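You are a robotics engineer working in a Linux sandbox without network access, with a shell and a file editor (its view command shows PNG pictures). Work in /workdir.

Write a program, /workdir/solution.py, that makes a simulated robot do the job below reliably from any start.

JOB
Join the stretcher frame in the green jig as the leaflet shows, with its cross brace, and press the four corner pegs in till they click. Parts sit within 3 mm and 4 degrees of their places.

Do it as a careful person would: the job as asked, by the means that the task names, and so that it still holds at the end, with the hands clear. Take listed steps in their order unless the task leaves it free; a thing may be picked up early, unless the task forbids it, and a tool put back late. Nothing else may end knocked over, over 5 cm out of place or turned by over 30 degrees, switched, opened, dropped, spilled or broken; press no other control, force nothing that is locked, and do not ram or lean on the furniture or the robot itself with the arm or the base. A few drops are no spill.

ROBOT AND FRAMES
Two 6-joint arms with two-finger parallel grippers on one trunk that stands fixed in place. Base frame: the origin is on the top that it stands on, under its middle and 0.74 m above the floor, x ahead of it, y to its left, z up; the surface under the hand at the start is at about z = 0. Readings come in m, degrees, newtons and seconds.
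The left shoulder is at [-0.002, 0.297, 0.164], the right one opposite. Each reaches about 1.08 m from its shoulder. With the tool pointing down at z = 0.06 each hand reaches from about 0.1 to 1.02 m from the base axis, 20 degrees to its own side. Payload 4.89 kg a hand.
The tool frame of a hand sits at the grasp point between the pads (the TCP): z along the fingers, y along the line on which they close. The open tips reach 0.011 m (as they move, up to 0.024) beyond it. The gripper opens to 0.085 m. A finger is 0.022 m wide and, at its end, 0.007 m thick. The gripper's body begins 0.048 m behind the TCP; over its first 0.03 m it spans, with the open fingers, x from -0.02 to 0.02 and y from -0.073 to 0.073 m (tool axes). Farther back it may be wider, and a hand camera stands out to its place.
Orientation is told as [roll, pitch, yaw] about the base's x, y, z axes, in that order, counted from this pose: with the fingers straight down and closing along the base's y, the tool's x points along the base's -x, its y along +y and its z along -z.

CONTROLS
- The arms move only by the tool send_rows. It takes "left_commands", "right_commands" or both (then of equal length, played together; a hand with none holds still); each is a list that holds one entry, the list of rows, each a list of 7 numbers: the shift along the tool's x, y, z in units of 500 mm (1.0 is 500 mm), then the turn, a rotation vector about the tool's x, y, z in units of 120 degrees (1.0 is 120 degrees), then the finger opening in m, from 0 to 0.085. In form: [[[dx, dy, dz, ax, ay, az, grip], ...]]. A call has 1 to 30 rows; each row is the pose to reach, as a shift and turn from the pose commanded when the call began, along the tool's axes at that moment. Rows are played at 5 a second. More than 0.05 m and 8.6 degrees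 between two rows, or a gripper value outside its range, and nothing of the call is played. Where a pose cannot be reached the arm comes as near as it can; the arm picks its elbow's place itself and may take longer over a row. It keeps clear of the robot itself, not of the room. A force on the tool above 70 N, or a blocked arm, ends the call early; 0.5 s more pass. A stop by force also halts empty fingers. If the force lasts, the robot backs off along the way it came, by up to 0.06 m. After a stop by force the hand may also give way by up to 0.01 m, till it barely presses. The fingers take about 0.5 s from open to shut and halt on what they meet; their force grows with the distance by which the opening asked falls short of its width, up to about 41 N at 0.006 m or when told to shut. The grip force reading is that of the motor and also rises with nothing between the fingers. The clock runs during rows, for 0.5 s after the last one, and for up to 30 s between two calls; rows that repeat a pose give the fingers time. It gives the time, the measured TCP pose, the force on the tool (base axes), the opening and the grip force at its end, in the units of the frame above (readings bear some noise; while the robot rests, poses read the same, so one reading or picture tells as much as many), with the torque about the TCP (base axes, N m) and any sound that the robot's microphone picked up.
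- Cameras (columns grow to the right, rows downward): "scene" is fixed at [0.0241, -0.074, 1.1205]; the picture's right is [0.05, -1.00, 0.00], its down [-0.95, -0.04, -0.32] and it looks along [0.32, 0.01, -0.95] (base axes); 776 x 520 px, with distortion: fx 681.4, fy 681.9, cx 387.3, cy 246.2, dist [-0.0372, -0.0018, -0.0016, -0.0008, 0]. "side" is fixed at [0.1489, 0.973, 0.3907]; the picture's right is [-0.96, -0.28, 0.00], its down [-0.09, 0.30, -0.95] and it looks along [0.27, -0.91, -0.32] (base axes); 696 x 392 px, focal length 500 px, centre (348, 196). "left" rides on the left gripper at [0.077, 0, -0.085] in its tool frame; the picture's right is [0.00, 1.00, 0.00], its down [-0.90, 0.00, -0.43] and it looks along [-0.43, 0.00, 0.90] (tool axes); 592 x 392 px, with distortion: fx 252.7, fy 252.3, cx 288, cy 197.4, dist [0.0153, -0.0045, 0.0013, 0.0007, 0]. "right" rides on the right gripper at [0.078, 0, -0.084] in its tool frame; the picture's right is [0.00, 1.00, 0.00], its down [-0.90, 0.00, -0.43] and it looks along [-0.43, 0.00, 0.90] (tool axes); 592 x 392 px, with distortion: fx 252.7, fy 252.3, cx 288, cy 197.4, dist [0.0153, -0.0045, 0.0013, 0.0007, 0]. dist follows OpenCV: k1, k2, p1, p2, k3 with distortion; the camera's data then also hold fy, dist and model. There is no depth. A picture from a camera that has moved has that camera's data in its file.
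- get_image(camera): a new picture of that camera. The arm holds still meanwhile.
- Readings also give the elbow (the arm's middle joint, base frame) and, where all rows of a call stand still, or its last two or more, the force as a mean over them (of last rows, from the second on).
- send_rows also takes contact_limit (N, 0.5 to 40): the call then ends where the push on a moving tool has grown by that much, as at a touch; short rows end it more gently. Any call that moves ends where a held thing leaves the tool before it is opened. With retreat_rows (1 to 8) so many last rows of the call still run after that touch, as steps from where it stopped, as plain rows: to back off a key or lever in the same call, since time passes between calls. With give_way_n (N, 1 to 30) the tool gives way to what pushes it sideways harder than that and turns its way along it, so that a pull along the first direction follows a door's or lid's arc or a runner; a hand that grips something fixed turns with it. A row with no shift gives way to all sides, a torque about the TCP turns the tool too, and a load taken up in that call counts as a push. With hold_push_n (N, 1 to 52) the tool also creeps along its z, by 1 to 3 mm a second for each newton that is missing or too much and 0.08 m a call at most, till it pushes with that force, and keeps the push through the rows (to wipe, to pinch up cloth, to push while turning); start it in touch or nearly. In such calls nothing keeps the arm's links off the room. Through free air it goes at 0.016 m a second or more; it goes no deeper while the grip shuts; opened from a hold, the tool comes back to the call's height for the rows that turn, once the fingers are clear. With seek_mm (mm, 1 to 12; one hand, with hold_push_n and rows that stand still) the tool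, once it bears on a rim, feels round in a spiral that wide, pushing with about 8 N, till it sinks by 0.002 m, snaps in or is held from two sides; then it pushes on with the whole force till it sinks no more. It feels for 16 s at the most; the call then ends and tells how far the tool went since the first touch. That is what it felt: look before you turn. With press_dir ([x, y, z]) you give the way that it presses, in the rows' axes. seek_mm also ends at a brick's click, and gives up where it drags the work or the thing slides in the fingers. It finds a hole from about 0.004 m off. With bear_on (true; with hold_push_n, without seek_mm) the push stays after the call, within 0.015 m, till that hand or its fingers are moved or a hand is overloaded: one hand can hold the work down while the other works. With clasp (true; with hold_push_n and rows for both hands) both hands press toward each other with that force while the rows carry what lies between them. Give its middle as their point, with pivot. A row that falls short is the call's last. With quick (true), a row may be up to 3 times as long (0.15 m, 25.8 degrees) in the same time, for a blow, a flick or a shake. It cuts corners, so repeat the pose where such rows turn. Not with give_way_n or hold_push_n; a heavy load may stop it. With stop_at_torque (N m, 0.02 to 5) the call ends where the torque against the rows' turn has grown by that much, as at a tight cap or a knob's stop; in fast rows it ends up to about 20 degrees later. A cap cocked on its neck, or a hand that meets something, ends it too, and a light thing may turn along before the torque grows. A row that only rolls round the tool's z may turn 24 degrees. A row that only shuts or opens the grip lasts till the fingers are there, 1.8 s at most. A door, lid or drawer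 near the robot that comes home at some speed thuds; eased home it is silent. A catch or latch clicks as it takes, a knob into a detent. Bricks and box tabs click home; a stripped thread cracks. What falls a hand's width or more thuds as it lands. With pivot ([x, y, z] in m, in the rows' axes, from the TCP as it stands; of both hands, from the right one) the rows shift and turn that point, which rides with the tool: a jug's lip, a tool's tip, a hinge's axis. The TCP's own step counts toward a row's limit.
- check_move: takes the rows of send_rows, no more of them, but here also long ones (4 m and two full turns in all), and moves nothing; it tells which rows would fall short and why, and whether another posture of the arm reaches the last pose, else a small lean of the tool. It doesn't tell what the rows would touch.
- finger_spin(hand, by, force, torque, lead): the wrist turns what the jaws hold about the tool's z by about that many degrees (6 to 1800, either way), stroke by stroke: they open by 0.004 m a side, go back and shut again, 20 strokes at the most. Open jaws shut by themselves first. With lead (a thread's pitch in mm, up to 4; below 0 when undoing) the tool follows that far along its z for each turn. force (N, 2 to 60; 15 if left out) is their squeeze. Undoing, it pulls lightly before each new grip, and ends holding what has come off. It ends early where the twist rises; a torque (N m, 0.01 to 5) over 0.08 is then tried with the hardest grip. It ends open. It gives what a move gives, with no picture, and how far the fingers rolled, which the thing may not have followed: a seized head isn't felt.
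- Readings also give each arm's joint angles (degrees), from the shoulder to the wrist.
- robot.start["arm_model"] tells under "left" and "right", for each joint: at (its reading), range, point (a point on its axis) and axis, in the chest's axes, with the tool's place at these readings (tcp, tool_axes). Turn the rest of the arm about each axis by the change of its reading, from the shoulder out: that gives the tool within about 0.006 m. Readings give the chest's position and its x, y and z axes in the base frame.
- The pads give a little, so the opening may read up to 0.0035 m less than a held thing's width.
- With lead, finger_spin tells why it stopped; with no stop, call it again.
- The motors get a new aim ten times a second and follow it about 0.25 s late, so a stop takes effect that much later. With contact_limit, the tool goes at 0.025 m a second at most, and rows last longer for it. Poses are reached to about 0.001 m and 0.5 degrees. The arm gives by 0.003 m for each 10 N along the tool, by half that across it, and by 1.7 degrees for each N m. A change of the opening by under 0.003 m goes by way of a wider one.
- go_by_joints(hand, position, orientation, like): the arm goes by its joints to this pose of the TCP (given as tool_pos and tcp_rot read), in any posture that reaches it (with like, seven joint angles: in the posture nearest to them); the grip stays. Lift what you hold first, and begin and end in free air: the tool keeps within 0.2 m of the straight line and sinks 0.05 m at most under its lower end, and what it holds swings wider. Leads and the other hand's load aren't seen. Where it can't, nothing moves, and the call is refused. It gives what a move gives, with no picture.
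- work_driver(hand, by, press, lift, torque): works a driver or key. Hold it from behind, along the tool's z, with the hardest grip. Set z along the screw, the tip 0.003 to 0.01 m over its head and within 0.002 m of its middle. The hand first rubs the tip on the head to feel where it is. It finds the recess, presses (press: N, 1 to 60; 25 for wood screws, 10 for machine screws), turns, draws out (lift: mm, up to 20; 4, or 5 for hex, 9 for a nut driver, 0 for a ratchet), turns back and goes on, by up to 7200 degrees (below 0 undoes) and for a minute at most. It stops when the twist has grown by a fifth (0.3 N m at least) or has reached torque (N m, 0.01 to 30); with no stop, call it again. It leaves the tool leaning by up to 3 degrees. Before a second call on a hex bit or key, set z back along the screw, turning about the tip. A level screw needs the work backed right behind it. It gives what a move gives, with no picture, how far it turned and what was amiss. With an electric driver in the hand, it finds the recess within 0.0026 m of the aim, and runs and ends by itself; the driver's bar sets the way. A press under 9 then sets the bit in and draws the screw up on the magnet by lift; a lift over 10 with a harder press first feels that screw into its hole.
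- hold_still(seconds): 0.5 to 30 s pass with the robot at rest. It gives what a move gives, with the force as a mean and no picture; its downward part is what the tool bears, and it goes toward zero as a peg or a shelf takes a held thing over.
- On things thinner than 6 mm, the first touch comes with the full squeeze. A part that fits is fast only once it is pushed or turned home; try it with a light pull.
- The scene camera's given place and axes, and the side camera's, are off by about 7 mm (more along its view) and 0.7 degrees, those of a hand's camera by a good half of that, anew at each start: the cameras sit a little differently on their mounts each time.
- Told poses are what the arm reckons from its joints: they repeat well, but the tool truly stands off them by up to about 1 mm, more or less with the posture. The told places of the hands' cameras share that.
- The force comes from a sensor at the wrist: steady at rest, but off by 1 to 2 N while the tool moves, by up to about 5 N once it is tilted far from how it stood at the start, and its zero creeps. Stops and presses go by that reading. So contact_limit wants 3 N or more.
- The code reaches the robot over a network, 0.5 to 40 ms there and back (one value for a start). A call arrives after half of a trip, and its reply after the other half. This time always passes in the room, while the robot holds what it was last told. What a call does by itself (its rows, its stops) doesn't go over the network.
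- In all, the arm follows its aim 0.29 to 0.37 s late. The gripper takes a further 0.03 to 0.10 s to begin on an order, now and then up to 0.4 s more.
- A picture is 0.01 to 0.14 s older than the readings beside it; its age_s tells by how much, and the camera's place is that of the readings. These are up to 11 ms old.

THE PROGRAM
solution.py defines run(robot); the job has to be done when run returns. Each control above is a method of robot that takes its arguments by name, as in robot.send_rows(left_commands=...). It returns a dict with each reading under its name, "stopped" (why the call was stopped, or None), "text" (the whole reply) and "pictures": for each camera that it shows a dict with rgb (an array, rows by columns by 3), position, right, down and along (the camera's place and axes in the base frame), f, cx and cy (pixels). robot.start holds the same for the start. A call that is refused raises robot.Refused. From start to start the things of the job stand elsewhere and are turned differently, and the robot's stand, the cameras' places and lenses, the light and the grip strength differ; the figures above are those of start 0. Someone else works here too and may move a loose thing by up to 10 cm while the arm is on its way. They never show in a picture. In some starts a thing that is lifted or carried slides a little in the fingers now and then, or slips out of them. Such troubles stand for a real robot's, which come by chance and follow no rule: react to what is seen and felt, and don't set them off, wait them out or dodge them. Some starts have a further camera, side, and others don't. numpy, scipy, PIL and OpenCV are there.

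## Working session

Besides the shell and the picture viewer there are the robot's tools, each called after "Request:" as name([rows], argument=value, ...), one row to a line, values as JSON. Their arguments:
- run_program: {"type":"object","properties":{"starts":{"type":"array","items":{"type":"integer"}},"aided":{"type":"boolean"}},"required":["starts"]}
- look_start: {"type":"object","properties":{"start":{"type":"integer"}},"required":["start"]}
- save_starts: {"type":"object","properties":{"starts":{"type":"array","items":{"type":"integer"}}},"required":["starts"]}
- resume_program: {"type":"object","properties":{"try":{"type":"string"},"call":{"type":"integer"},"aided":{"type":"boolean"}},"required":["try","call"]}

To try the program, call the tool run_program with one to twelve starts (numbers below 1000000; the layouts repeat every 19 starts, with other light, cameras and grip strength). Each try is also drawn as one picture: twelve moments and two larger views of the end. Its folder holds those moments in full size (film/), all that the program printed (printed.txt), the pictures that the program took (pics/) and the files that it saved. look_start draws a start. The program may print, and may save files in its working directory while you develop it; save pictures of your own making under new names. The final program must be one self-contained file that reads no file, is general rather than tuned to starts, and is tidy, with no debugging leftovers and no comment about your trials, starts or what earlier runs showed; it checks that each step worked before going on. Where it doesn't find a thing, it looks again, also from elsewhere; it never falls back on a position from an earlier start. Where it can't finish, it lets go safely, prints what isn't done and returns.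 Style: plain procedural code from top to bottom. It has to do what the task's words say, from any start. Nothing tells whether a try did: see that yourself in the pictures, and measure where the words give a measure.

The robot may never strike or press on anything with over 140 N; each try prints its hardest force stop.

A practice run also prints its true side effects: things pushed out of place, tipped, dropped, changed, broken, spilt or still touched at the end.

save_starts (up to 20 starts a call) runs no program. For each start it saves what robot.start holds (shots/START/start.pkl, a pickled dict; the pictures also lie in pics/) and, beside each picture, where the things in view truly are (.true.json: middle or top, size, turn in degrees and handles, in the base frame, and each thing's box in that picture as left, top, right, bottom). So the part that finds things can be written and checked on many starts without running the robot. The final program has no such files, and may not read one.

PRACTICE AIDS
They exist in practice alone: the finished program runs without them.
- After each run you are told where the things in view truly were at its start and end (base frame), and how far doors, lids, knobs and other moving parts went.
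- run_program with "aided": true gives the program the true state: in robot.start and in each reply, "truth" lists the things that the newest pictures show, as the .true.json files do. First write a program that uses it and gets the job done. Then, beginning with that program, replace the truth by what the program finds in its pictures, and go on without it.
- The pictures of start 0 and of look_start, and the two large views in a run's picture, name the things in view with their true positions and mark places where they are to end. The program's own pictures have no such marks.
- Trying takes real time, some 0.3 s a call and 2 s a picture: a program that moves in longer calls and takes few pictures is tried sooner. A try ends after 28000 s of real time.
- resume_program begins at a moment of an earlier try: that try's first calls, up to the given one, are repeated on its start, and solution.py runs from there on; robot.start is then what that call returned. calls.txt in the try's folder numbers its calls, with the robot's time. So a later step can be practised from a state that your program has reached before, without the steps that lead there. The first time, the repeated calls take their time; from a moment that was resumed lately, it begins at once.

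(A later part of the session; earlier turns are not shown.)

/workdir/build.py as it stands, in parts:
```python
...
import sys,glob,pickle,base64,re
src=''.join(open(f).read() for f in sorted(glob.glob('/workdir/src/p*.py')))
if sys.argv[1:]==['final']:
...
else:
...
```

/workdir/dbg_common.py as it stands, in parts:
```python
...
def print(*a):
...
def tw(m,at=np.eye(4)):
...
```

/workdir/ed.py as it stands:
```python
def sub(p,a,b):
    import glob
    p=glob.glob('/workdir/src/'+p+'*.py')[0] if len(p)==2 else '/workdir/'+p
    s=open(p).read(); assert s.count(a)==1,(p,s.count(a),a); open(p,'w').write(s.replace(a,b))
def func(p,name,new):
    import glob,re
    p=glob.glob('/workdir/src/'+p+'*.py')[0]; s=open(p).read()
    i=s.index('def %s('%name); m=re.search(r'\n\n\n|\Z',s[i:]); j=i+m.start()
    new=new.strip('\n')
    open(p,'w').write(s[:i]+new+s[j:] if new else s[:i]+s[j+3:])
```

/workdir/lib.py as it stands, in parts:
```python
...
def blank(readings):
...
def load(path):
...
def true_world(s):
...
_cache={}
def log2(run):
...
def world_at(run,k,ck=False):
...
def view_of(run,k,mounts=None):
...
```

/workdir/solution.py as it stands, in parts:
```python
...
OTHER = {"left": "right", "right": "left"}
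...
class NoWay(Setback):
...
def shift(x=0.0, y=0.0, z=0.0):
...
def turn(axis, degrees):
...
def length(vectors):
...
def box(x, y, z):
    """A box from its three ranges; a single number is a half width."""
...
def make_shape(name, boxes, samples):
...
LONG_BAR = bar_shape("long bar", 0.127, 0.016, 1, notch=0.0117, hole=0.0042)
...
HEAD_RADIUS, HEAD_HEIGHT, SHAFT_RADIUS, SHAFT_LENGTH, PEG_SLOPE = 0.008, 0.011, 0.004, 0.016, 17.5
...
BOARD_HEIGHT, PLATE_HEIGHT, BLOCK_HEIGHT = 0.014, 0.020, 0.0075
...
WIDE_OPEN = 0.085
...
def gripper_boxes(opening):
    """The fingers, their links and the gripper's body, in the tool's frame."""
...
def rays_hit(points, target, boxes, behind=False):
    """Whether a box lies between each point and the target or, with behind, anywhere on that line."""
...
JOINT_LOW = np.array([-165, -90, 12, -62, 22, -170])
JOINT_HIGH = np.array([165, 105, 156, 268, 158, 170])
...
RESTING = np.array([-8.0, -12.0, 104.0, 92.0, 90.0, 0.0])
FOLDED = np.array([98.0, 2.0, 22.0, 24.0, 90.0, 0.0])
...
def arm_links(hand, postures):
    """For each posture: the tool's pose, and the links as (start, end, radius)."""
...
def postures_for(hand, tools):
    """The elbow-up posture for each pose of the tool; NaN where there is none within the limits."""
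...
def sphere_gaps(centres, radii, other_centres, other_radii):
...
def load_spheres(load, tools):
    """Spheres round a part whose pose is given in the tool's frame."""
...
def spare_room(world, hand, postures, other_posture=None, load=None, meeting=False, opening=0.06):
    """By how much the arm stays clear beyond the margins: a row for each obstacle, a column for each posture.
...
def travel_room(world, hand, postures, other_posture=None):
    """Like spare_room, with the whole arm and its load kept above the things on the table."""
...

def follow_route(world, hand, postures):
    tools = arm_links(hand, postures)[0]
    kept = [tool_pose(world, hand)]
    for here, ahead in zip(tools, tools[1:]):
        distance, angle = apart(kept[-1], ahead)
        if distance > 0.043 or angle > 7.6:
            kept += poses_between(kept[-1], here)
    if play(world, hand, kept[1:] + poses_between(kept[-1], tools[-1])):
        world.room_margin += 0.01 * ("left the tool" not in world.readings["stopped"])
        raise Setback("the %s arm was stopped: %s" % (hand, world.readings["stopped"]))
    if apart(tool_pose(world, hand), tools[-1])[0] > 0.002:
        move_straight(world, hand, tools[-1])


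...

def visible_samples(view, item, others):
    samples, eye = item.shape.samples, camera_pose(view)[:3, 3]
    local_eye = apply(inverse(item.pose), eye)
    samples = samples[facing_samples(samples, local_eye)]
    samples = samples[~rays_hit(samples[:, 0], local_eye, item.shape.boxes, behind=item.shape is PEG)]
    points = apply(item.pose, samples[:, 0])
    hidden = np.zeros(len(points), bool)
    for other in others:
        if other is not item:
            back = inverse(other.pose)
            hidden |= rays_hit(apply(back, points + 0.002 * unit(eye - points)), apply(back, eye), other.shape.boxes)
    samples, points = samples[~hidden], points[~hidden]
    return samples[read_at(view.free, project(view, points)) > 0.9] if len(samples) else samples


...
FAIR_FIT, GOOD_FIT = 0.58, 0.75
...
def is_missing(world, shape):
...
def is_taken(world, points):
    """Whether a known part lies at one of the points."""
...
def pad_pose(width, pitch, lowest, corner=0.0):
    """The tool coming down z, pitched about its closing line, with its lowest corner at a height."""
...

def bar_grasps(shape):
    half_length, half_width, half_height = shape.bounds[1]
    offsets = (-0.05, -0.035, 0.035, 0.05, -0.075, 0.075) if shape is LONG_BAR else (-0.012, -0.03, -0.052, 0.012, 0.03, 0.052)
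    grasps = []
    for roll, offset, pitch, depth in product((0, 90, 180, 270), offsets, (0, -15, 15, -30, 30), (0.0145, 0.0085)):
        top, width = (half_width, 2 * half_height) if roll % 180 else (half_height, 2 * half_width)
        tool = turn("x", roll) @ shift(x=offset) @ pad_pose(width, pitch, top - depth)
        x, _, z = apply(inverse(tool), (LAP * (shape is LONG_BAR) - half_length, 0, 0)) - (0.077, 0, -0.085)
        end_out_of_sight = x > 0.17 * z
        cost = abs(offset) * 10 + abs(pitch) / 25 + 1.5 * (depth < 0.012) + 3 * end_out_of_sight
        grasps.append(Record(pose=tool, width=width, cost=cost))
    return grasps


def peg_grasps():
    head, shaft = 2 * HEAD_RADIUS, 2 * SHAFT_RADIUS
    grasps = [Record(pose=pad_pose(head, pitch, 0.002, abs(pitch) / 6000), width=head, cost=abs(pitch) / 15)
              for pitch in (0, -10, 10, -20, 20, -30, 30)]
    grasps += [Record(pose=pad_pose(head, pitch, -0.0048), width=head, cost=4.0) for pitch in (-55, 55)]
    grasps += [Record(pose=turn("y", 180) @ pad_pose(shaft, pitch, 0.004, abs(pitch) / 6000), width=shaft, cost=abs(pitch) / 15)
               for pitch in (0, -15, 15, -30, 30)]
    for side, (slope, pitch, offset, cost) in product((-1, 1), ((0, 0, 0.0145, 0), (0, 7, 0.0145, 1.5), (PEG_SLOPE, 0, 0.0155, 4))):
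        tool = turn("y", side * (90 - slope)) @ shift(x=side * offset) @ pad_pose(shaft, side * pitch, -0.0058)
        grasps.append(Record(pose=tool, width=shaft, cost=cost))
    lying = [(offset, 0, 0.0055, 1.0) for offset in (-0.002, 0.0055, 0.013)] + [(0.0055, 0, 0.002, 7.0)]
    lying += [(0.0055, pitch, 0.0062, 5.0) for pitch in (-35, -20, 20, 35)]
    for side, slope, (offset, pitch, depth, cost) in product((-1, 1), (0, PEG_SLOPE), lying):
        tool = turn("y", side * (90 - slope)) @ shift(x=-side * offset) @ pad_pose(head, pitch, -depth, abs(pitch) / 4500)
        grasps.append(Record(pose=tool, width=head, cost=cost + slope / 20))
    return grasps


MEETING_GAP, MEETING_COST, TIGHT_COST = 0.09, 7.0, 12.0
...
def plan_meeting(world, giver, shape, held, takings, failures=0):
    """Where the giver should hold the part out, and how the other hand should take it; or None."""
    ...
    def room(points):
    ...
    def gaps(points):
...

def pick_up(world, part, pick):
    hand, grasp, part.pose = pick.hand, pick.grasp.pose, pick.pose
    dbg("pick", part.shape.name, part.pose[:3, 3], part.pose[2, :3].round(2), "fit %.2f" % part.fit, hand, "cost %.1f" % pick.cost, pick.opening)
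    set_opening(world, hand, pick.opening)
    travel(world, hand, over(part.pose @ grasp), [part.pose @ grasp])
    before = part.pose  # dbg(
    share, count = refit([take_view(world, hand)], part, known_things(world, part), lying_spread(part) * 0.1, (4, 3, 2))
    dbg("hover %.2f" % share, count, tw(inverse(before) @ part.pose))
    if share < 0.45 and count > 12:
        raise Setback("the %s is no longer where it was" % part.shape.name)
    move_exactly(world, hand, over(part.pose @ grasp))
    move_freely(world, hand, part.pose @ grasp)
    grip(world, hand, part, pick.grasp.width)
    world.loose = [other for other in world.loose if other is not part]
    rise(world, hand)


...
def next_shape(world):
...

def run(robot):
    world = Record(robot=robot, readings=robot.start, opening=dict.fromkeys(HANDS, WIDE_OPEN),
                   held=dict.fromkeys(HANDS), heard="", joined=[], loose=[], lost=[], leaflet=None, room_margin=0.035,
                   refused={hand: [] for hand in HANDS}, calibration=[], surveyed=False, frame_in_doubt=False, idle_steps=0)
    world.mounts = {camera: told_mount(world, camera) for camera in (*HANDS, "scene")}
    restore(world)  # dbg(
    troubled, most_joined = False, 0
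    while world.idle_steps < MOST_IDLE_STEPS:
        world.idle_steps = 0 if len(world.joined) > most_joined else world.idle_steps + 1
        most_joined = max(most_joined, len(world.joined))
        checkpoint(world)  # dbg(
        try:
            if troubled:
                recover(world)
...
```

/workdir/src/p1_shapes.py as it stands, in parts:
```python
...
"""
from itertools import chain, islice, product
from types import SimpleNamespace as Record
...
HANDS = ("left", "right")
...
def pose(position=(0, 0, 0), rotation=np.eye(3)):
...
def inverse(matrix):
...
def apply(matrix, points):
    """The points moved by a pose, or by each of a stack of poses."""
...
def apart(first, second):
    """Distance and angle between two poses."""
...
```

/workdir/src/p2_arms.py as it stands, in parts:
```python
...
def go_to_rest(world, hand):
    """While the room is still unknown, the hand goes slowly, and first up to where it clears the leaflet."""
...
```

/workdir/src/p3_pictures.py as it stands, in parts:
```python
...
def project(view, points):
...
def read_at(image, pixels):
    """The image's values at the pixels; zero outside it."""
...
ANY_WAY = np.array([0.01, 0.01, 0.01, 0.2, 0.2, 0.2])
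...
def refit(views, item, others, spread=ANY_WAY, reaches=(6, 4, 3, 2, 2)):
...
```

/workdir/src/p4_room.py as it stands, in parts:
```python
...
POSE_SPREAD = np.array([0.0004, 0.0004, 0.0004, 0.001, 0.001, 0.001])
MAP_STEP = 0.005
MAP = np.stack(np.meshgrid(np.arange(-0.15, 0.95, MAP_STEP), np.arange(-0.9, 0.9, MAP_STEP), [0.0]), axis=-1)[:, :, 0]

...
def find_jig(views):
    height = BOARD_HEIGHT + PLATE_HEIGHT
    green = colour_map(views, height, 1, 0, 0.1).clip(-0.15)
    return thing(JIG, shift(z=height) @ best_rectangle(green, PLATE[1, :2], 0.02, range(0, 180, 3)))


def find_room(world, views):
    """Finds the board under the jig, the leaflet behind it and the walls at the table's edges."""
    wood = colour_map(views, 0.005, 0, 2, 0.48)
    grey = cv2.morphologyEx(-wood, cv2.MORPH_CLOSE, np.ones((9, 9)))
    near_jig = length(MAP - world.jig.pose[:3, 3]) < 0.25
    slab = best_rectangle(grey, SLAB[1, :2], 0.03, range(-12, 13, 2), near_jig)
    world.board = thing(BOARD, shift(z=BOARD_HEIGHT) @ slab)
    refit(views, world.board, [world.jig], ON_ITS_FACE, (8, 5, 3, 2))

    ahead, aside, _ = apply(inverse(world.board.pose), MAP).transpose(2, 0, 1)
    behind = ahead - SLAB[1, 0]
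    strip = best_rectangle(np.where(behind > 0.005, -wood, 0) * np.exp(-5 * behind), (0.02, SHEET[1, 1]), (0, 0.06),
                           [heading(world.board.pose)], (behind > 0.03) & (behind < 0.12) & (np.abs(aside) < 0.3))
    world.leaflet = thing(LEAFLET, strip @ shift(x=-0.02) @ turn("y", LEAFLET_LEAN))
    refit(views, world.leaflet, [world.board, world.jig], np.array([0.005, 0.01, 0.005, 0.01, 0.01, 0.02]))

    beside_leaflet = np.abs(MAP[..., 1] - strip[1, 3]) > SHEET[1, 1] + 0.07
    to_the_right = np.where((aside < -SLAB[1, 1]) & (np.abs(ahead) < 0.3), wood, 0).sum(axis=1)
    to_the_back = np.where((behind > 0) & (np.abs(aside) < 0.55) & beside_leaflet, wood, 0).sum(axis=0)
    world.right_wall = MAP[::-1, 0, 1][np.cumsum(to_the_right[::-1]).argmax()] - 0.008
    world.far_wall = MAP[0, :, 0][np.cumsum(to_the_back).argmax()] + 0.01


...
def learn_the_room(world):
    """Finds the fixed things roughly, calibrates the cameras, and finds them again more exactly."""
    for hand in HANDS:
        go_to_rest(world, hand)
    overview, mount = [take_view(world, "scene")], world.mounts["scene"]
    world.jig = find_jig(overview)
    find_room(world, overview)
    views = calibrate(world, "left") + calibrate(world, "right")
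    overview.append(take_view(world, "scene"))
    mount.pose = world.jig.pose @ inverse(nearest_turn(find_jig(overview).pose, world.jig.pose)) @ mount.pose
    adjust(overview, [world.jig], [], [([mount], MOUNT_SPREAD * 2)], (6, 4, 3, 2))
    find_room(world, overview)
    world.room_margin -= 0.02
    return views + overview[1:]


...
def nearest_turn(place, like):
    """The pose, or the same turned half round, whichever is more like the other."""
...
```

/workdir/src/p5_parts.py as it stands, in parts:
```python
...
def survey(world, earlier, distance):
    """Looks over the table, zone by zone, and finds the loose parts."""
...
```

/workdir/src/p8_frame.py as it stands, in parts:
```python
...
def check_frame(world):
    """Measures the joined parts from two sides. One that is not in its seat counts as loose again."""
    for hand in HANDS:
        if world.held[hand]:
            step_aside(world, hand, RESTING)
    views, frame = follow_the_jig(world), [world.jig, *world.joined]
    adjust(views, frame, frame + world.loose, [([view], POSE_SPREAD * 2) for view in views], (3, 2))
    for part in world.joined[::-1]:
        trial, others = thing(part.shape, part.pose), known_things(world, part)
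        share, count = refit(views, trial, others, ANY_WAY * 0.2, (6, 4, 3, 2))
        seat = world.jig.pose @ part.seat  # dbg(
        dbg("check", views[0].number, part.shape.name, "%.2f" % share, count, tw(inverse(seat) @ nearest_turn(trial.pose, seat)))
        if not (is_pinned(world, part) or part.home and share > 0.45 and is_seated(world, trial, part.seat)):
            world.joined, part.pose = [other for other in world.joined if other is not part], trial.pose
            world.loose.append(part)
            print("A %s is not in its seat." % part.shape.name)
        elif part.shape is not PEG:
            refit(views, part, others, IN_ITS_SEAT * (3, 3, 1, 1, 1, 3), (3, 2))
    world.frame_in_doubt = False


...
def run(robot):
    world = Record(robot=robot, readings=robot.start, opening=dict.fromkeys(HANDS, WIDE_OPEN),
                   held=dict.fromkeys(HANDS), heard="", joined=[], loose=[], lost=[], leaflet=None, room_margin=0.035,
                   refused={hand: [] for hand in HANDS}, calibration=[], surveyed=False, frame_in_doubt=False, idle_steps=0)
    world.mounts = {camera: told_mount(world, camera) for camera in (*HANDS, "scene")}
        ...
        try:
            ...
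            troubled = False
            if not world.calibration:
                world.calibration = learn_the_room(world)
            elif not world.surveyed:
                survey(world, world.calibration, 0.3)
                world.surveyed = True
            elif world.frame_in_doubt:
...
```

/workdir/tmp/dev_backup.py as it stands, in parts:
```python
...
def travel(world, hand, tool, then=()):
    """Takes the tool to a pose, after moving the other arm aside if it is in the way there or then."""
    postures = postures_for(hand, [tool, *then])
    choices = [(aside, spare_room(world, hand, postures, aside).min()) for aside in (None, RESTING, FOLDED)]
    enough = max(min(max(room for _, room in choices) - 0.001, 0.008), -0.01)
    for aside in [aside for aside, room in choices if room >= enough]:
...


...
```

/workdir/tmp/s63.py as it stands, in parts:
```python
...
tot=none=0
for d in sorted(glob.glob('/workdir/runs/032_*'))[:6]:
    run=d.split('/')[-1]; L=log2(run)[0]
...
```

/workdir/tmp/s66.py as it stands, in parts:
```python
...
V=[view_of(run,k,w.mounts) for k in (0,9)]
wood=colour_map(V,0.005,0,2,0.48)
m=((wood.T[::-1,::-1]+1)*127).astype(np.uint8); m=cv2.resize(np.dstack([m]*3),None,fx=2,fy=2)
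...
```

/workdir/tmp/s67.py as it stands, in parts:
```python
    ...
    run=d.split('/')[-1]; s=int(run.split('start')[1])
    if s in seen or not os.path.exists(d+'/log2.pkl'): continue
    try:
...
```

```bash
cd /workdir; cat > tmp/s68.py <<'E'
import sys; sys.path.insert(0,'/workdir')
from lib import *
import pickle,glob,lib,os
TW={s:true_world(s) for s in range(19)}
cases=pickle.load(open('/workdir/tmp/scene_cases.pkl','rb'))
def stats(v,T,J):
    px=project(v,MAP+(0,0,0.03)); c=np.log(read_at(v.rgb,px)+10); ok=read_at(v.free,px)>0.9
    rb=c[...,0]-c[...,2]; gr=c[...,1]-c[...,0]
    b=np.abs(apply(inverse(T.board.pose),MAP)); j=np.abs(apply(inverse(J),MAP)); x,y=MAP[...,0],MAP[...,1]
    onb=(b[...,0]<0.13)&(b[...,1]<0.38)&~((j[...,0]<0.18)&(j[...,1]<0.15))
    jig=(j[...,0]<0.06)&(j[...,1]<0.05)
    wood=(x>0.2)&(x<T.far_wall-0.03)&(y>T.right_wall+0.03)&(b[...,1]>0.43)&(b[...,1]<0.6)
    m=lambda a,k:np.median(a[k&ok]) if (k&ok).any() else np.nan
    return [m(rb,wood)-np.percentile(rb[ok],90),m(rb,onb)-np.percentile(rb[ok],90)]+[m(gr,k)-np.percentile(gr[ok],q) for q in (25,50) for k in (jig,onb)]+[m(gr,jig)]
R=np.array([stats(v,TW[s%19],TW[s%19].jig.pose) for s,v in cases])
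print('scene: wood-p90 board-p90 | jig-p25 board-p25 jig-p50 board-p50 jig')
for q in (0,5,50,95,100): print(q,np.nanpercentile(R,q,axis=0).round(2))
H=[];hc=[]
for d in sorted(glob.glob('/workdir/runs/0[23][279]_start*')):
    run=d.split('/')[-1]; s=int(run.split('start')[1])
    try:
        L=log2(run)[0]
        if L[0]['cam']!='scene' or L[0]['rd']['t']>60: continue
        for k in (1,2,4,5,6,8):
            v=view_of(run,k); H.append(stats(v,TW[s%19],TW[s%19].jig.pose))
            if k in (1,5): hc.append((s,v))
    except Exception as e: print(run,e)
    lib._cache.clear()
pickle.dump(hc,open('/workdir/tmp/hand_cases.pkl','wb'))
print('hands',len(H))
for q in (0,1,5,50,95,99,100): print(q,np.nanpercentile(np.array(H),q,axis=0).round(2))
E
python tmp/s68.py
```

```text
scene: wood-p90 board-p90 | jig-p25 board-p25 jig-p50 board-p50 jig
0 [-0.02 -0.45  0.44  0.09  0.32 -0.01  0.15]
5 [-0.   -0.45  0.44  0.1   0.35 -0.    0.19]
50 [ 0.   -0.43  0.48  0.11  0.38  0.02  0.26]
95 [ 0.01 -0.4   0.5   0.13  0.42  0.07  0.32]
100 [ 0.01 -0.37  0.51  0.13  0.47  0.1   0.35]
hands 276
0 [-0.28 -0.45  0.38 -0.07  0.3  -0.14  0.16]
1 [-0.25 -0.45  0.41 -0.05  0.31 -0.1   0.18]
5 [-0.16 -0.44  0.42 -0.02  0.32 -0.09  0.2 ]
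50 [-0.01 -0.4   0.47  0.09  0.38 -0.01  0.27]
95 [ 0.02 -0.16  0.51  0.12  0.45  0.06  0.33]
99 [ 0.03 -0.14  0.51  0.13  0.46  0.08  0.36]
100 [ 0.06 -0.13  0.52  0.13  0.46  0.08  0.4 ]
```

```bash
cd /workdir; cat > tmp/e69.py <<'E'
import sys; sys.path.insert(0,'/workdir')
from ed import *
func('p4','colour_map','''
def colour_map(views, height, more, less, percentile, margin):
    """Seen from above: up to 1 where the ratio of two colours is high, down to -1 where it is low.

    The light tints each picture, so the limit lies by a margin off a percentile of the picture's own ratios.
    """
    total, count = 0, 0
    for view in views:
        pixels = project(view, MAP + (0, 0, height))
        colours, seen = np.log(read_at(view.rgb, pixels) + 10), read_at(view.free, pixels)
        ratio = colours[..., more] - colours[..., less]
        limit = np.percentile(ratio[seen >= seen.max() / 2], percentile) + margin
        total += seen * np.clip((ratio - limit) * 12, -1, 1)
        count += seen
    return total / np.maximum(count, 1)
''')
sub('p4','colour_map(views, height, 1, 0, 0.1)','colour_map(views, height, GREEN, RED, 25, 0.3)')
sub('p4','colour_map(views, 0.005, 0, 2, 0.48)','colour_map(views, 0.005, RED, BLUE, 90, -0.2)')
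sub('p4','MAP_STEP = 0.005\n','RED, GREEN, BLUE = range(3)\nMAP_STEP = 0.005\n')
E
python tmp/e69.py; cat > tmp/s70.py <<'E'
import sys; sys.path.insert(0,'/workdir')
from lib import *
import pickle,glob,lib
TW={s:true_world(s) for s in range(19)}
e=lambda a,b:((a-b)*1000).round()
def errs(V,s,name):
    T=TW[s%19]; w=blank(None); w.jig=find_jig(V); find_room(w,V)
    r=np.concatenate([e(w.jig.pose[:2,3],T.jig.pose[:2,3]),e(w.board.pose[:2,3],T.board.pose[:2,3]),e(w.leaflet.pose[:3,3],T.leaflet.pose[:3,3]),e(np.array([w.right_wall,w.far_wall]),np.array([T.right_wall,T.far_wall]))])
    if np.abs(r).max()>32 or name: print(name,s,r)
    return r
if sys.argv[1]=='a':
    R=[errs([v],s,'') for s,v in pickle.load(open('/workdir/tmp/scene_cases.pkl','rb'))]
    print(np.median(R,axis=0))
else:
    for d in sorted(glob.glob('/workdir/runs/037_*')):
        run=d.split('/')[-1]; s=int(run.split('start')[1]); L=log2(run)[0]; w=world_at(run,1,True)
        ks=[k for k,l in enumerate(L) if l['cam']=='scene'][:2]
        errs([view_of(run,k,w.mounts) for k in ks],s,'two'); lib._cache.clear()
    E_=[]
    for s,v in pickle.load(open('/workdir/tmp/hand_cases.pkl','rb')):
        j=find_jig([v]); T=TW[s%19]; d=apart(nearest_turn(j.pose,T.jig.pose),T.jig.pose); E_.append(d)
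        if d[0]>0.025 or d[1]>6: print('hand',s,d)
    print(len(E_),np.percentile(E_,[50,95,100],axis=0))
E
(python tmp/s70.py a > tmp/a.txt &  python tmp/s70.py b > tmp/b.txt; wait); cat tmp/a.txt tmp/b.txt
```

```text
 136 [  1.  22.   4.  26.   2. -28.  -5.  34.   6.]
 70 [ -14.   -8.  -10.   -6.  -11. -110.   -3.   -1.   -9.]
[-4.  1. -2.  1.  1.  1. -2.  4.  1.]
two 107 [-5. -2.  1. -0. -0. -1.  1.  4.  1.]
two 118 [ 1. -3.  0.  1. -0.  0. -1.  4. 11.]
two 129 [-4.  0.  0. -0. -0. -1.  1. -1.  1.]
two 130 [ 0. -2.  0.  1. -1.  1.  2.  4.  6.]
two 136 [ 1. -3. -1.  1. -0.  1. -2.  4.  6.]
two 139 [-5.  0. -1. -1. -1. -2. -0. -1.  1.]
two 148 [-4.  0. -0.  0. -0. -0. -0.  4.  1.]
two 151 [ 2.  1.  0.  0.  1. -1. -0.  4.  1.]
two 154 [-4. -3. -1. -2. -2. -2.  2. -1.  1.]
two 157 [ 2. -2.  0. -1. -0.  1.  2. -1. 11.]
two 158 [-5.  0.  0.  0. -0. -0.  1.  4.  1.]
two 71 [-4.  2. -0. -2. -0.  1.  1. -1.  6.]
92 [[0.0045 1.    ]
 [0.0088 3.    ]
 [0.0206 3.    ]]
```

```bash
cd /workdir; cat > tmp/e71.py <<'E'
import sys; sys.path.insert(0,'/workdir')
from ed import *
sub('p8','''            if not world.calibration:
                world.calibration = learn_the_room(world)
            elif not world.surveyed:
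                survey(world, world.calibration, 0.3)
''','''            if not world.surveyed:
                survey(world, learn_the_room(world), 0.3)
''')
sub('p8','calibration=[], ','')
sub('p4','''    for hand in HANDS:
        go_to_rest(world, hand)
    overview''','''    for hand in HANDS:
        go_to_rest(world, hand)
    world.room_margin = max(world.room_margin, ROOM_MARGIN + ROUGH_ERROR)
    overview''')
sub('p4','world.room_margin -= 0.02','world.room_margin -= ROUGH_ERROR')
sub('p4','RED, GREEN, BLUE = range(3)\n','ROOM_MARGIN, ROUGH_ERROR = 0.015, 0.025\nRED, GREEN, BLUE = range(3)\n')
sub('p8','room_margin=0.035,','room_margin=ROOM_MARGIN,')
E
python tmp/e71.py; grep -l Traceback runs/0[23]*/dbg.txt; grep -h -A12 Traceback runs/0[23]*/dbg.txt | grep Error | sort | uniq -c; grep -h -B6 -A3 "changed by as much" runs/037_start{118,136,139,158}/dbg.txt | cut -c1-190
```

```text
   [121] found peg [ 0.4446 -0.3353  0.0159] [-0. -0.  1.] 0.98
   [121] found peg [ 0.1875 -0.3104  0.0159] [-0.  0.  1.] 0.93
   [121] found peg [ 0.4923 -0.2024  0.0159] [-0.  0.  1.] 0.97
== checkpoint 2 t 121.4 cpu 11 pics 17 joined 0 loose 9 {}
   [145] pick long bar [0.309  0.3006 0.023 ] [ 0. -0.  1.] fit 0.92 right cost 1.4 0.046
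   [158] hover 0.97 94 mm [-0.   0.5  0. ] deg [-0.  -0.  -0.1]
Setback: the right hand was stopped: stopped in row 4 (right hand): the force on the tool changed by as much as was asked; the commanded pose now lies on the row's line, as far along as the 
   [165] 
== checkpoint 3 t 164.7 cpu 16 pics 20 joined 0 loose 9 {}
   [191] forgot long bar [0.309  0.3011 0.023 ] 0.11 296
--
   [138] found peg [ 0.4364 -0.2418  0.0406] [-0.12 -0.18 -0.98] 0.76
   [138] found peg [ 0.5448 -0.2413  0.0159] [ 0. -0.  1.] 0.99
   [138] found long bar [0.35   0.5243 0.009 ] [-0. -0.  1.] 0.81
== checkpoint 2 t 137.9 cpu 12 pics 17 joined 0 loose 9 {}
   [162] pick long bar [0.3587 0.368  0.023 ] [0. 0. 1.] fit 0.89 left cost 1.0 0.046
   [177] hover 0.91 94 mm [-0.4  0.3  0. ] deg [-0. -0. -0.]
Setback: the left hand was stopped: stopped in row 4 (left hand): the force on the tool changed by as much as was asked; the commanded pose now lies on the row's line, as far along as the to
   [184] 
== checkpoint 3 t 183.9 cpu 16 pics 20 joined 0 loose 9 {}
   [205] forgot long bar [0.3591 0.3677 0.023 ] 0.07 56
--
   [638] check 67 cross brace 0.92 85 mm [ 0.4 -0.3  0.1] deg [ 0.2  0.2 -0.3]
   [638] check 67 long bar 0.92 165 mm [ 0.7 -0.3  0.3] deg [-0.5 -0.1 -0. ]
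   [638] check 67 long bar 0.94 162 mm [0.5 0.1 0. ] deg [ 0.2  0.  -0.1]
== checkpoint 21 t 637.8 cpu 51 pics 69 joined 4 loose 5 {}
   [649] pick short bar [ 0.4738 -0.318   0.009 ] [-0.  0.  1.] fit 0.85 right cost 1.3 0.046
   [657] hover 0.96 62 mm [ 0.3 -0.1 -0. ] deg [ 0.  -0.   0.1]
Setback: the right hand was stopped: stopped in row 6 (right hand): the force on the tool changed by as much as was asked; the commanded pose now lies on the row's line, as far along as the 
   [665] 
== checkpoint 22 t 665.2 cpu 54 pics 72 joined 4 loose 5 {}
   [678] not confirmed short bar [ 0.474  -0.3178  0.009 ] None 72
--
   [385] check 39 cross brace 0.91 84 mm [ 0.5  0.4 -0.1] deg [-0.   0.3 -0.2]
   [385] check 39 long bar 0.92 205 mm [-0.2 -0.1 -0.1] deg [-0.5  0.  -0. ]
   [385] check 39 long bar 0.97 202 mm [ 0.2  0.2 -0.2] deg [0.4 0.  0.1]
== checkpoint 11 t 385.0 cpu 30 pics 41 joined 3 loose 6 {}
   [395] pick short bar [ 0.2186 -0.1162  0.023 ] [-0. -0.  1.] fit 0.94 left cost 0.6 0.046
   [411] hover 0.98 62 mm [0.5 0.3 0. ] deg [-0.  -0.   0.1]
Setback: the left hand was stopped: stopped in row 4 (left hand): the force on the tool changed by as much as was asked; the commanded pose now lies on the row's line, as far along as the to
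   [419] 
== checkpoint 12 t 418.6 cpu 34 pics 44 joined 3 loose 6 {}
   [431] forgot short bar [ 0.2191 -0.116   0.023 ] 0.21 54
```

```bash
cd /workdir; sed -i 's/ROOM_MARGIN, ROUGH_ERROR = 0.015, 0.025/ROOM_MARGIN, ROUGH_ERROR = 0.015, 0.02/' src/p4_room.py; cp -r src src_bak37; python build.py final; grep -n "dbg\|_tb\|checkpoint\|restore\|\.number" solution.py; python -m pyflakes solution.py 2>&1 | head; python - <<'E'
import ast,re,collections
src=open('/workdir/solution.py').read(); t=ast.parse(src)
names=collections.Counter(n.id for n in ast.walk(t) if isinstance(n,ast.Name) and isinstance(n.ctx,ast.Load))
for n in t.body:
    if isinstance(n,(ast.FunctionDef,ast.ClassDef)) and not names[n.name]: print('unused def',n.name)
    if isinstance(n,ast.Assign):
        for x in ast.walk(n):
            if isinstance(x,ast.Name) and isinstance(x.ctx,ast.Store) and not names[x.id]: print('unused const',x.id)
    if isinstance(n,ast.FunctionDef):
        st={x.id for x in ast.walk(n) if isinstance(x,ast.Name) and isinstance(x.ctx,ast.Store)}|{a.arg for a in n.args.args}
        ld={x.id for x in ast.walk(n) if isinstance(x,ast.Name) and isinstance(x.ctx,ast.Load)}
        if st-ld-{'_'}: print(n.name,st-ld-{'_'})
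for i in ('chain','islice','product'): print(i,names[i])
attrs=collections.Counter(n.attr for n in ast.walk(t) if isinstance(n,ast.Attribute) and isinstance(n.ctx,ast.Load))
kw={k.arg for n in ast.walk(t) if isinstance(n,ast.Call) and getattr(n.func,'id','')=='Record' for k in n.keywords}|{n.attr for n in ast.walk(t) if isinstance(n,ast.Attribute) and isinstance(n.ctx,ast.Store)}
print('unused attrs',[k for k in kw if not attrs[k]])
L=src.split('\n'); print(sorted(collections.Counter(len(l)//10*10 for l in L if len(l)>110).items()))
print([ (n.name,n.end_lineno-n.lineno) for n in t.body if isinstance(n,ast.FunctionDef) and n.end_lineno-n.lineno>28])
print([n.name for n in t.body if isinstance(n,ast.FunctionDef) and not ast.get_docstring(n) and n.end_lineno-n.lineno>7])
E
```

```text
2011 lines
python3.13: No module named pyflakes
unused const _
check_frame {'count'}
unused def run
chain 0
islice 1
product 16
unused attrs []
[(110, 61), (120, 29), (130, 6)]
[('spare_room', 30), ('adjust', 29), ('plan_meeting', 33), ('run', 30)]
['follow_route', 'visible_samples', 'bar_grasps', 'peg_grasps', 'pick_up', 'run']
```

```bash
cd /workdir; python - <<'E'
import sys; sys.path.insert(0,'/workdir')
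from ed import *
sub('p1','from itertools import chain, islice, product','from itertools import islice, product')
sub('p8','share, count = refit(views, trial, others, ANY_WAY * 0.2, (6, 4, 3, 2))','share, _ = refit(views, trial, others, ANY_WAY * 0.2, (6, 4, 3, 2))')
sub('p8','"%.2f" % share, count, tw(inverse(seat)','"%.2f" % share, _, tw(inverse(seat)')
import glob,pickle
n=c=0
for d in sorted(glob.glob('runs/029_*')+glob.glob('runs/032_*')+glob.glob('runs/037_*')):
    ck=pickle.load(open(d+'/log2.pkl','rb'))[1]
    P=[p for p in ck[-1]['state']['joined'] if p['shape']=='peg']
    n+=len(P); c+=sum(bool(p['clicked']) for p in P)
    if any(not p['clicked'] for p in P): print(d,[p['clicked'] for p in P])
print(n,c)
E
awk 'length>120 && !/dbg\(/ {print FILENAME":"FNR": "$0}' src/*.py
```

```text
136 136
src/p1_shapes.py:205: PEG_PROFILE = np.array([(0, -15.9), (1.6, -15.9), (3.2, -14.4), (3.75, -12.3), (3.75, 0), (7.7, 0), (7.7, 10.8), (0, 10.8)]) / 1000
src/p1_shapes.py:206: PEG = make_shape("peg", cylinder_boxes(0.0077, 0, 0.0108) + cylinder_boxes(0.0037, -0.013, 0) + [box(0.001, 0.001, (-0.0159, 0))],
src/p2_arms.py:136:         gaps.append(sphere_gaps(centres, radii, *load_spheres(world.held[other], arm_links(other, other_posture)[0])) - 0.01)
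src/p2_arms.py:197:     """Whether the robot's own check finds that the tool can pass through the poses, and then go on to one or two more."""
src/p2_arms.py:255:         group = np.linspace(start, goal, stops + 2) + detours + by_way_of_rest * np.outer(nearness, RESTING - (start + goal) / 2)
src/p2_arms.py:256:         clear = (travel_room(world, hand, group[:, 1:-1].reshape(-1, 6)) > 0).reshape(-1, len(group), stops).all(axis=(0, 2))
src/p2_arms.py:320:     postures, opening = postures_for(hand, [tool, *then]), world.held[hand].width if world.held[hand] else world.opening[hand]
src/p3_pictures.py:47:             hidden |= rays_hit(apply(view.mount.pose, far), view.mount.pose[:3, 3], gripper_boxes(finger_gap(world, hand)))
src/p3_pictures.py:165:         slopes = np.transpose([errors_after(change + nudge) - errors for nudge in 1e-6 * np.eye(len(change))[free]]) * 1e6
src/p4_room.py:35:         sums = np.where(allowed, cv2.filter2D(evidence.astype(float), -1, kernel, borderType=cv2.BORDER_CONSTANT), -np.inf)
src/p5_parts.py:65:     return (x > -0.05) & (x < world.far_wall - 0.025) & (y > world.right_wall + 0.02) & (y < world.board.pose[1, 3] + 0.68)
src/p5_parts.py:92:             scores = np.max([np.minimum(np.roll(lines, gap, 0), np.roll(lines, -gap, 0)) for gap in (4, 5, 6, 7)], axis=0)
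src/p5_parts.py:96:                 hints.append((scores[row, column], shapes, spot + np.outer((-1, 1), radial(angle)) * half * SEARCH_STEP))
src/p5_parts.py:116:         first, second = (on_sight_line(eye, point, base + 1.6 * half) - 0.6 * half * UP for point, base in zip(points, bases))
src/p5_parts.py:119:         guesses.append(pose((first + second) / 2, np.transpose([along, across, np.cross(along, across)])) @ turn("x", roll))
src/p5_parts.py:146:         return read_at(view.free, project(view, points)).mean() * np.sqrt(view.focal[0] / length(sight)) * sight[2] / length(sight)
src/p5_parts.py:226:         if part and part.fit > GOOD_FIT and is_missing(world, part.shape) and not is_taken(world, part.pose[None, :3, 3]):
src/p6_grasps.py:14:     offsets = (-0.05, -0.035, 0.035, 0.05, -0.075, 0.075) if shape is LONG_BAR else (-0.012, -0.03, -0.052, 0.012, 0.03, 0.052)
src/p6_grasps.py:31:     grasps += [Record(pose=turn("y", 180) @ pad_pose(shaft, pitch, 0.004, abs(pitch) / 6000), width=shaft, cost=abs(pitch) / 15)
src/p6_grasps.py:33:     for side, (slope, pitch, offset, cost) in product((-1, 1), ((0, 0, 0.0145, 0), (0, 7, 0.0145, 1.5), (PEG_SLOPE, 0, 0.0155, 4))):
src/p6_grasps.py:39:         tool = turn("y", side * (90 - slope)) @ shift(x=-side * offset) @ pad_pose(head, pitch, -depth, abs(pitch) / 4500)
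src/p6_grasps.py:86:     rooms = [spare_room(world, hand, postures, aside, load, opening=grasp.width + 0.014).reshape(-1, len(chosen)).min(axis=0)
src/p6_grasps.py:89:     base = (1.5 * (rooms[0] < 0.002) + TIGHT_COST * (room < 0.002) + 40 * np.maximum(0.025 - room, 0) + 3 * (1 + tools[chosen, 2, 2])
src/p6_grasps.py:141:         fine = np.flatnonzero(((np.array(postures) > JOINT_LOW) & (np.array(postures) < JOINT_HIGH)).all(axis=(0, 2)))[:200]
src/p6_grasps.py:175:         if pick.cost + MEETING_COST < cost and plan_meeting(world, pick.hand, part.shape, pick.grasp, placings[OTHER[pick.hand]]):
src/p6_grasps.py:205:         return np.minimum(distances_to_room(world, points).min(axis=0), length(np.abs(points[..., :2]) - ARM_BASE[:2]) - 0.08)
src/p6_grasps.py:217:     round_it = np.concatenate([spine + radial(angle) * radius for angle in range(0, 360, 30) for radius in (0.02, 0.028, 0.036)])
src/p6_grasps.py:218:     worth = (gaps(round_it + ways[:, None]) > 0.001).mean(axis=1) + 4 * room(points + ways[:, None]).clip(max=0.08).mean(axis=1)
src/p7_handling.py:77:         if share > (0.6 if len(views) == 1 else 0.5) and any(distance < 0.0025 and angle < 3 for distance, angle in changes):
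src/p7_handling.py:168:                       product(np.arange(-0.1, 0.21, 0.05), np.arange(-0.5, 0.56, 0.05), (0, -BOARD_HEIGHT), range(0, 360, 45))])
src/p8_frame.py:258:                    held=dict.fromkeys(HANDS), heard="", joined=[], loose=[], lost=[], leaflet=None, room_margin=ROOM_MARGIN,
```

```bash
cd /workdir; python build.py final; cp solution.py tmp/before.py; cat > tmp/e72.py <<'E'
import sys; sys.path.insert(0,'/workdir')
import glob
def wrap(p,marker,after,opener):
    """break the long line containing marker before `after`, aligning after `opener`"""
    f=glob.glob('/workdir/src/'+p+'*.py')[0]; L=open(f).read().split('\n')
    ks=[k for k,l in enumerate(L) if marker in l and len(l)>120]; assert len(ks)==1,(marker,ks)
    l=L[ks[0]]; assert l.count(after)==1,(l,after); i=l.index(after); ind=l.index(opener)+len(opener)
    L[ks[0]]=l[:i].rstrip()+'\n'+' '*ind+l[i:]; open(f,'w').write('\n'.join(L))
from ed import *
wrap('p1','PEG_PROFILE =','(3.75, 0), (7.7, 0)','np.array([')
wrap('p1','PEG = make_shape','+ [box(0.001','make_shape(')
wrap('p3','hidden |= rays_hit','gripper_boxes(finger','rays_hit(')
wrap('p3','slopes = np','for nudge in','np.transpose([')
wrap('p5','scores = np.max','for gap in','np.max([')
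wrap('p5','hints.append','spot + np.outer','hints.append((')
wrap('p5','first, second = (on','for point, base','second = (')
wrap('p6','grasps += [Record(pose=turn','width=shaft','Record(')
wrap('p6','round_it = ','for angle in','np.concatenate([')
wrap('p6','return np.minimum(dist','length(np.abs','np.minimum(')
wrap('p6','base = (1.5','+ 3 * (1 + tools','base = (')
wrap('p7','product(np.arange(-0.1','(0, -BOARD_HEIGHT)','product(')
sub('p8','''    world = Record(robot=robot, readings=robot.start, opening=dict.fromkeys(HANDS, WIDE_OPEN),
                   held=dict.fromkeys(HANDS), heard="", joined=[], loose=[], lost=[], leaflet=None, room_margin=ROOM_MARGIN,
                   refused={hand: [] for hand in HANDS}, surveyed=False, frame_in_doubt=False, idle_steps=0)
''','''    world = Record(robot=robot, readings=robot.start, opening=dict.fromkeys(HANDS, WIDE_OPEN),
                   held=dict.fromkeys(HANDS), heard="", joined=[], loose=[], lost=[], leaflet=None,
                   room_margin=ROOM_MARGIN, refused={hand: [] for hand in HANDS}, surveyed=False,
                   frame_in_doubt=False, idle_steps=0)
''')
sub('p5','''    return (x > -0.05) & (x < world.far_wall - 0.025) & (y > world.right_wall + 0.02) & (y < world.board.pose[1, 3] + 0.68)''',
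'''    return ((x > -0.05) & (x < world.far_wall - 0.025)
            & (y > world.right_wall + 0.02) & (y < world.board.pose[1, 3] + 0.68))''')
sub('p5','''        guesses.append(pose((first + second) / 2, np.transpose([along, across, np.cross(along, across)])) @ turn("x", roll))''',
'''        guesses.append(pose((first + second) / 2, np.transpose([along, across, np.cross(along, across)]))
                       @ turn("x", roll))''')
sub('p5','''        return read_at(view.free, project(view, points)).mean() * np.sqrt(view.focal[0] / length(sight)) * sight[2] / length(sight)''',
'''        return (read_at(view.free, project(view, points)).mean()
                * np.sqrt(view.focal[0] / length(sight)) * sight[2] / length(sight))''')
sub('p5','''        if part and part.fit > GOOD_FIT and is_missing(world, part.shape) and not is_taken(world, part.pose[None, :3, 3]):''',
'''        if (part and part.fit > GOOD_FIT and is_missing(world, part.shape)
                and not is_taken(world, part.pose[None, :3, 3])):''')
sub('p6','''    offsets = (-0.05, -0.035, 0.035, 0.05, -0.075, 0.075) if shape is LONG_BAR else (-0.012, -0.03, -0.052, 0.012, 0.03, 0.052)''',
'''    offsets = ((-0.05, -0.035, 0.035, 0.05, -0.075, 0.075) if shape is LONG_BAR
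               else (-0.012, -0.03, -0.052, 0.012, 0.03, 0.052))''')
sub('p6','''        tool = turn("y", side * (90 - slope)) @ shift(x=-side * offset) @ pad_pose(head, pitch, -depth, abs(pitch) / 4500)''',
'''        tool = (turn("y", side * (90 - slope)) @ shift(x=-side * offset)
                @ pad_pose(head, pitch, -depth, abs(pitch) / 4500))''')
sub('p6','''        if pick.cost + MEETING_COST < cost and plan_meeting(world, pick.hand, part.shape, pick.grasp, placings[OTHER[pick.hand]]):''',
'''        if (pick.cost + MEETING_COST < cost
                and plan_meeting(world, pick.hand, part.shape, pick.grasp, placings[OTHER[pick.hand]])):''')
sub('p6','''    worth = (gaps(round_it + ways[:, None]) > 0.001).mean(axis=1) + 4 * room(points + ways[:, None]).clip(max=0.08).mean(axis=1)''',
'''    worth = ((gaps(round_it + ways[:, None]) > 0.001).mean(axis=1)
             + 4 * room(points + ways[:, None]).clip(max=0.08).mean(axis=1))''')
sub('p7','''        if share > (0.6 if len(views) == 1 else 0.5) and any(distance < 0.0025 and angle < 3 for distance, angle in changes):''',
'''        if (share > (0.6 if len(views) == 1 else 0.5)
                and any(distance < 0.0025 and angle < 3 for distance, angle in changes)):''')
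sub('p2','''        group = np.linspace(start, goal, stops + 2) + detours + by_way_of_rest * np.outer(nearness, RESTING - (start + goal) / 2)''',
'''        group = (np.linspace(start, goal, stops + 2) + detours
                 + by_way_of_rest * np.outer(nearness, RESTING - (start + goal) / 2))''')
E
python tmp/e72.py; python build.py final; python - <<'E'
import ast
print(ast.dump(ast.parse(open('/workdir/solution.py').read()))==ast.dump(ast.parse(open('/workdir/tmp/before.py').read())))
E
cat > tmp/e73.py <<'E'
import sys; sys.path.insert(0,'/workdir')
from ed import *
sub('p2','''        gaps.append(sphere_gaps(centres, radii, *load_spheres(world.held[other], arm_links(other, other_posture)[0])) - 0.01)''',
'''        spheres = load_spheres(world.held[other], arm_links(other, other_posture)[0])
        gaps.append(sphere_gaps(centres, radii, *spheres) - 0.01)''')
sub('p2','''Whether the robot's own check finds that the tool can pass through the poses, and then go on to one or two more.''','''Whether the robot's own check finds that the tool can pass through the poses, and then one or two more.''')
sub('p2','''        clear = (travel_room(world, hand, group[:, 1:-1].reshape(-1, 6)) > 0).reshape(-1, len(group), stops).all(axis=(0, 2))
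''','''        room = travel_room(world, hand, group[:, 1:-1].reshape(-1, 6))
        clear = (room > 0).reshape(-1, len(group), stops).all(axis=(0, 2))
''')
sub('p2','''    postures, opening = postures_for(hand, [tool, *then]), world.held[hand].width if world.held[hand] else world.opening[hand]
''','''    postures = postures_for(hand, [tool, *then])
    opening = world.held[hand].width if world.held[hand] else world.opening[hand]
''')
sub('p4','''        sums = np.where(allowed, cv2.filter2D(evidence.astype(float), -1, kernel, borderType=cv2.BORDER_CONSTANT), -np.inf)
''','''        sums = cv2.filter2D(evidence.astype(float), -1, kernel, borderType=cv2.BORDER_CONSTANT)
        sums = np.where(allowed, sums, -np.inf)
''')
sub('p6','''    for side, (slope, pitch, offset, cost) in product((-1, 1), ((0, 0, 0.0145, 0), (0, 7, 0.0145, 1.5), (PEG_SLOPE, 0, 0.0155, 4))):
''','''    by_the_shaft = (0, 0, 0.0145, 0), (0, 7, 0.0145, 1.5), (PEG_SLOPE, 0, 0.0155, 4)
    for side, (slope, pitch, offset, cost) in product((-1, 1), by_the_shaft):
''')
sub('p6','''    rooms = [spare_room(world, hand, postures, aside, load, opening=grasp.width + 0.014).reshape(-1, len(chosen)).min(axis=0)
             for aside in (RESTING, FOLDED)]
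''','''    rooms = [spare_room(world, hand, postures, aside, load, opening=grasp.width + 0.014) for aside in (RESTING, FOLDED)]
    rooms = [room.reshape(-1, len(chosen)).min(axis=0) for room in rooms]
''')
sub('p6','''        fine = np.flatnonzero(((np.array(postures) > JOINT_LOW) & (np.array(postures) < JOINT_HIGH)).all(axis=(0, 2)))[:200]
''','''        in_range = (np.array(postures) > JOINT_LOW) & (np.array(postures) < JOINT_HIGH)
        fine = np.flatnonzero(in_range.all(axis=(0, 2)))[:200]
''')
sub('p2','''def follow_route(world, hand, postures):
''','''def follow_route(world, hand, postures):
    """Moves through the postures. If the arm meets anything, it keeps a wider margin from then on."""
''')
sub('p3','''def visible_samples(view, item, others):
''','''def visible_samples(view, item, others):
    """The item's edge samples that neither it, nor the others, nor the robot hide in the view."""
''')
sub('p6','''def bar_grasps(shape):
''','''def bar_grasps(shape):
    """Grasps across a bar from each of its four sides, at places along it, more or less pitched and deep."""
''')
sub('p6','''def peg_grasps():
''','''def peg_grasps():
    """Grasps on the head or the shaft of a peg that stands either way up, or lies."""
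''')
sub('p7','''def pick_up(world, part, pick):
''','''def pick_up(world, part, pick):
    """Checks from above that the part is still there, grips it and lifts it."""
''')
sub('p8','''def run(robot):
''','''def run(robot):
    """Surveys the table and joins the parts in the leaflet's order, checking the frame after each one."""
''')
E
python tmp/e73.py; python build.py final; awk 'length>120' solution.py; sed -n '/^def withdraw/,$p' solution.py; sed -n '/^def check_frame/,/^def lies_in/p' solution.py; wc solution.py
```

```text
2011 lines
2034 lines
True
2046 lines
def withdraw(world):
    """Lays down what is still held, and takes both hands away from the work."""
    for hand in HANDS * 2:
        try:
            rise_both(world)
            if world.held[hand]:
                put_down(world, hand)
            go_to_rest(world, hand)
        except (Setback, world.robot.Refused) as trouble:
            print("While withdrawing: %s." % trouble)


def run(robot):
    """Surveys the table and joins the parts in the leaflet's order, checking the frame after each one."""
    world = Record(robot=robot, readings=robot.start, opening=dict.fromkeys(HANDS, WIDE_OPEN),
                   held=dict.fromkeys(HANDS), heard="", joined=[], loose=[], lost=[], leaflet=None,
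                   room_margin=ROOM_MARGIN, refused={hand: [] for hand in HANDS}, surveyed=False,
                   frame_in_doubt=False, idle_steps=0)
    world.mounts = {camera: told_mount(world, camera) for camera in (*HANDS, "scene")}
    troubled, most_joined = False, 0
    while world.idle_steps < MOST_IDLE_STEPS:
        world.idle_steps = 0 if len(world.joined) > most_joined else world.idle_steps + 1
        most_joined = max(most_joined, len(world.joined))
        try:
            if troubled:
                recover(world)
            troubled = False
            if not world.surveyed:
                survey(world, learn_the_room(world), 0.3)
                world.surveyed = True
            elif world.frame_in_doubt:
                check_frame(world)
            elif next_shape(world):
                take_next_step(world, next_shape(world))
            else:
                break
        except (Setback, robot.Refused, ValueError) as trouble:
            print("Setback: %s." % trouble)
            troubled = True
    withdraw(world)
    for shape, count in PART_COUNTS:
        if free_seats(world, shape):
            print("Not done: %d of %d %ss not joined." % (len(free_seats(world, shape)), count, shape.name))
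    if not next_shape(world):
        print("The frame is joined, and its four pegs are pressed home.")
def check_frame(world):
    """Measures the joined parts from two sides. One that is not in its seat counts as loose again."""
    for hand in HANDS:
        if world.held[hand]:
            step_aside(world, hand, RESTING)
    views, frame = follow_the_jig(world), [world.jig, *world.joined]
    adjust(views, frame, frame + world.loose, [([view], POSE_SPREAD * 2) for view in views], (3, 2))
    for part in world.joined[::-1]:
        trial, others = thing(part.shape, part.pose), known_things(world, part)
        share, _ = refit(views, trial, others, ANY_WAY * 0.2, (6, 4, 3, 2))
        if not (is_pinned(world, part) or part.home and share > 0.45 and is_seated(world, trial, part.seat)):
            world.joined, part.pose = [other for other in world.joined if other is not part], trial.pose
            world.loose.append(part)
            print("A %s is not in its seat." % part.shape.name)
        elif part.shape is not PEG:
            refit(views, part, others, IN_ITS_SEAT * (3, 3, 1, 1, 1, 3), (3, 2))
    world.frame_in_doubt = False


def lies_in_the_jig(world, part):
  2045  12749 104154 solution.py
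```

```bash
cd /workdir; python - <<'E'
from ed import *
sub('p8','''    if not next_shape(world):
        print("The frame is joined, and its four pegs are pressed home.")''','''    if world.frame_in_doubt:
        print("Not done: the joined parts could not be checked.")
    elif not next_shape(world):
        print("The frame is joined, and its four pegs are pressed home.")''')
E
python build.py final; cp solution.py final_a.py; python t_plan.py 7
```

```text
2048 lines
start 7 board y 0.098
```

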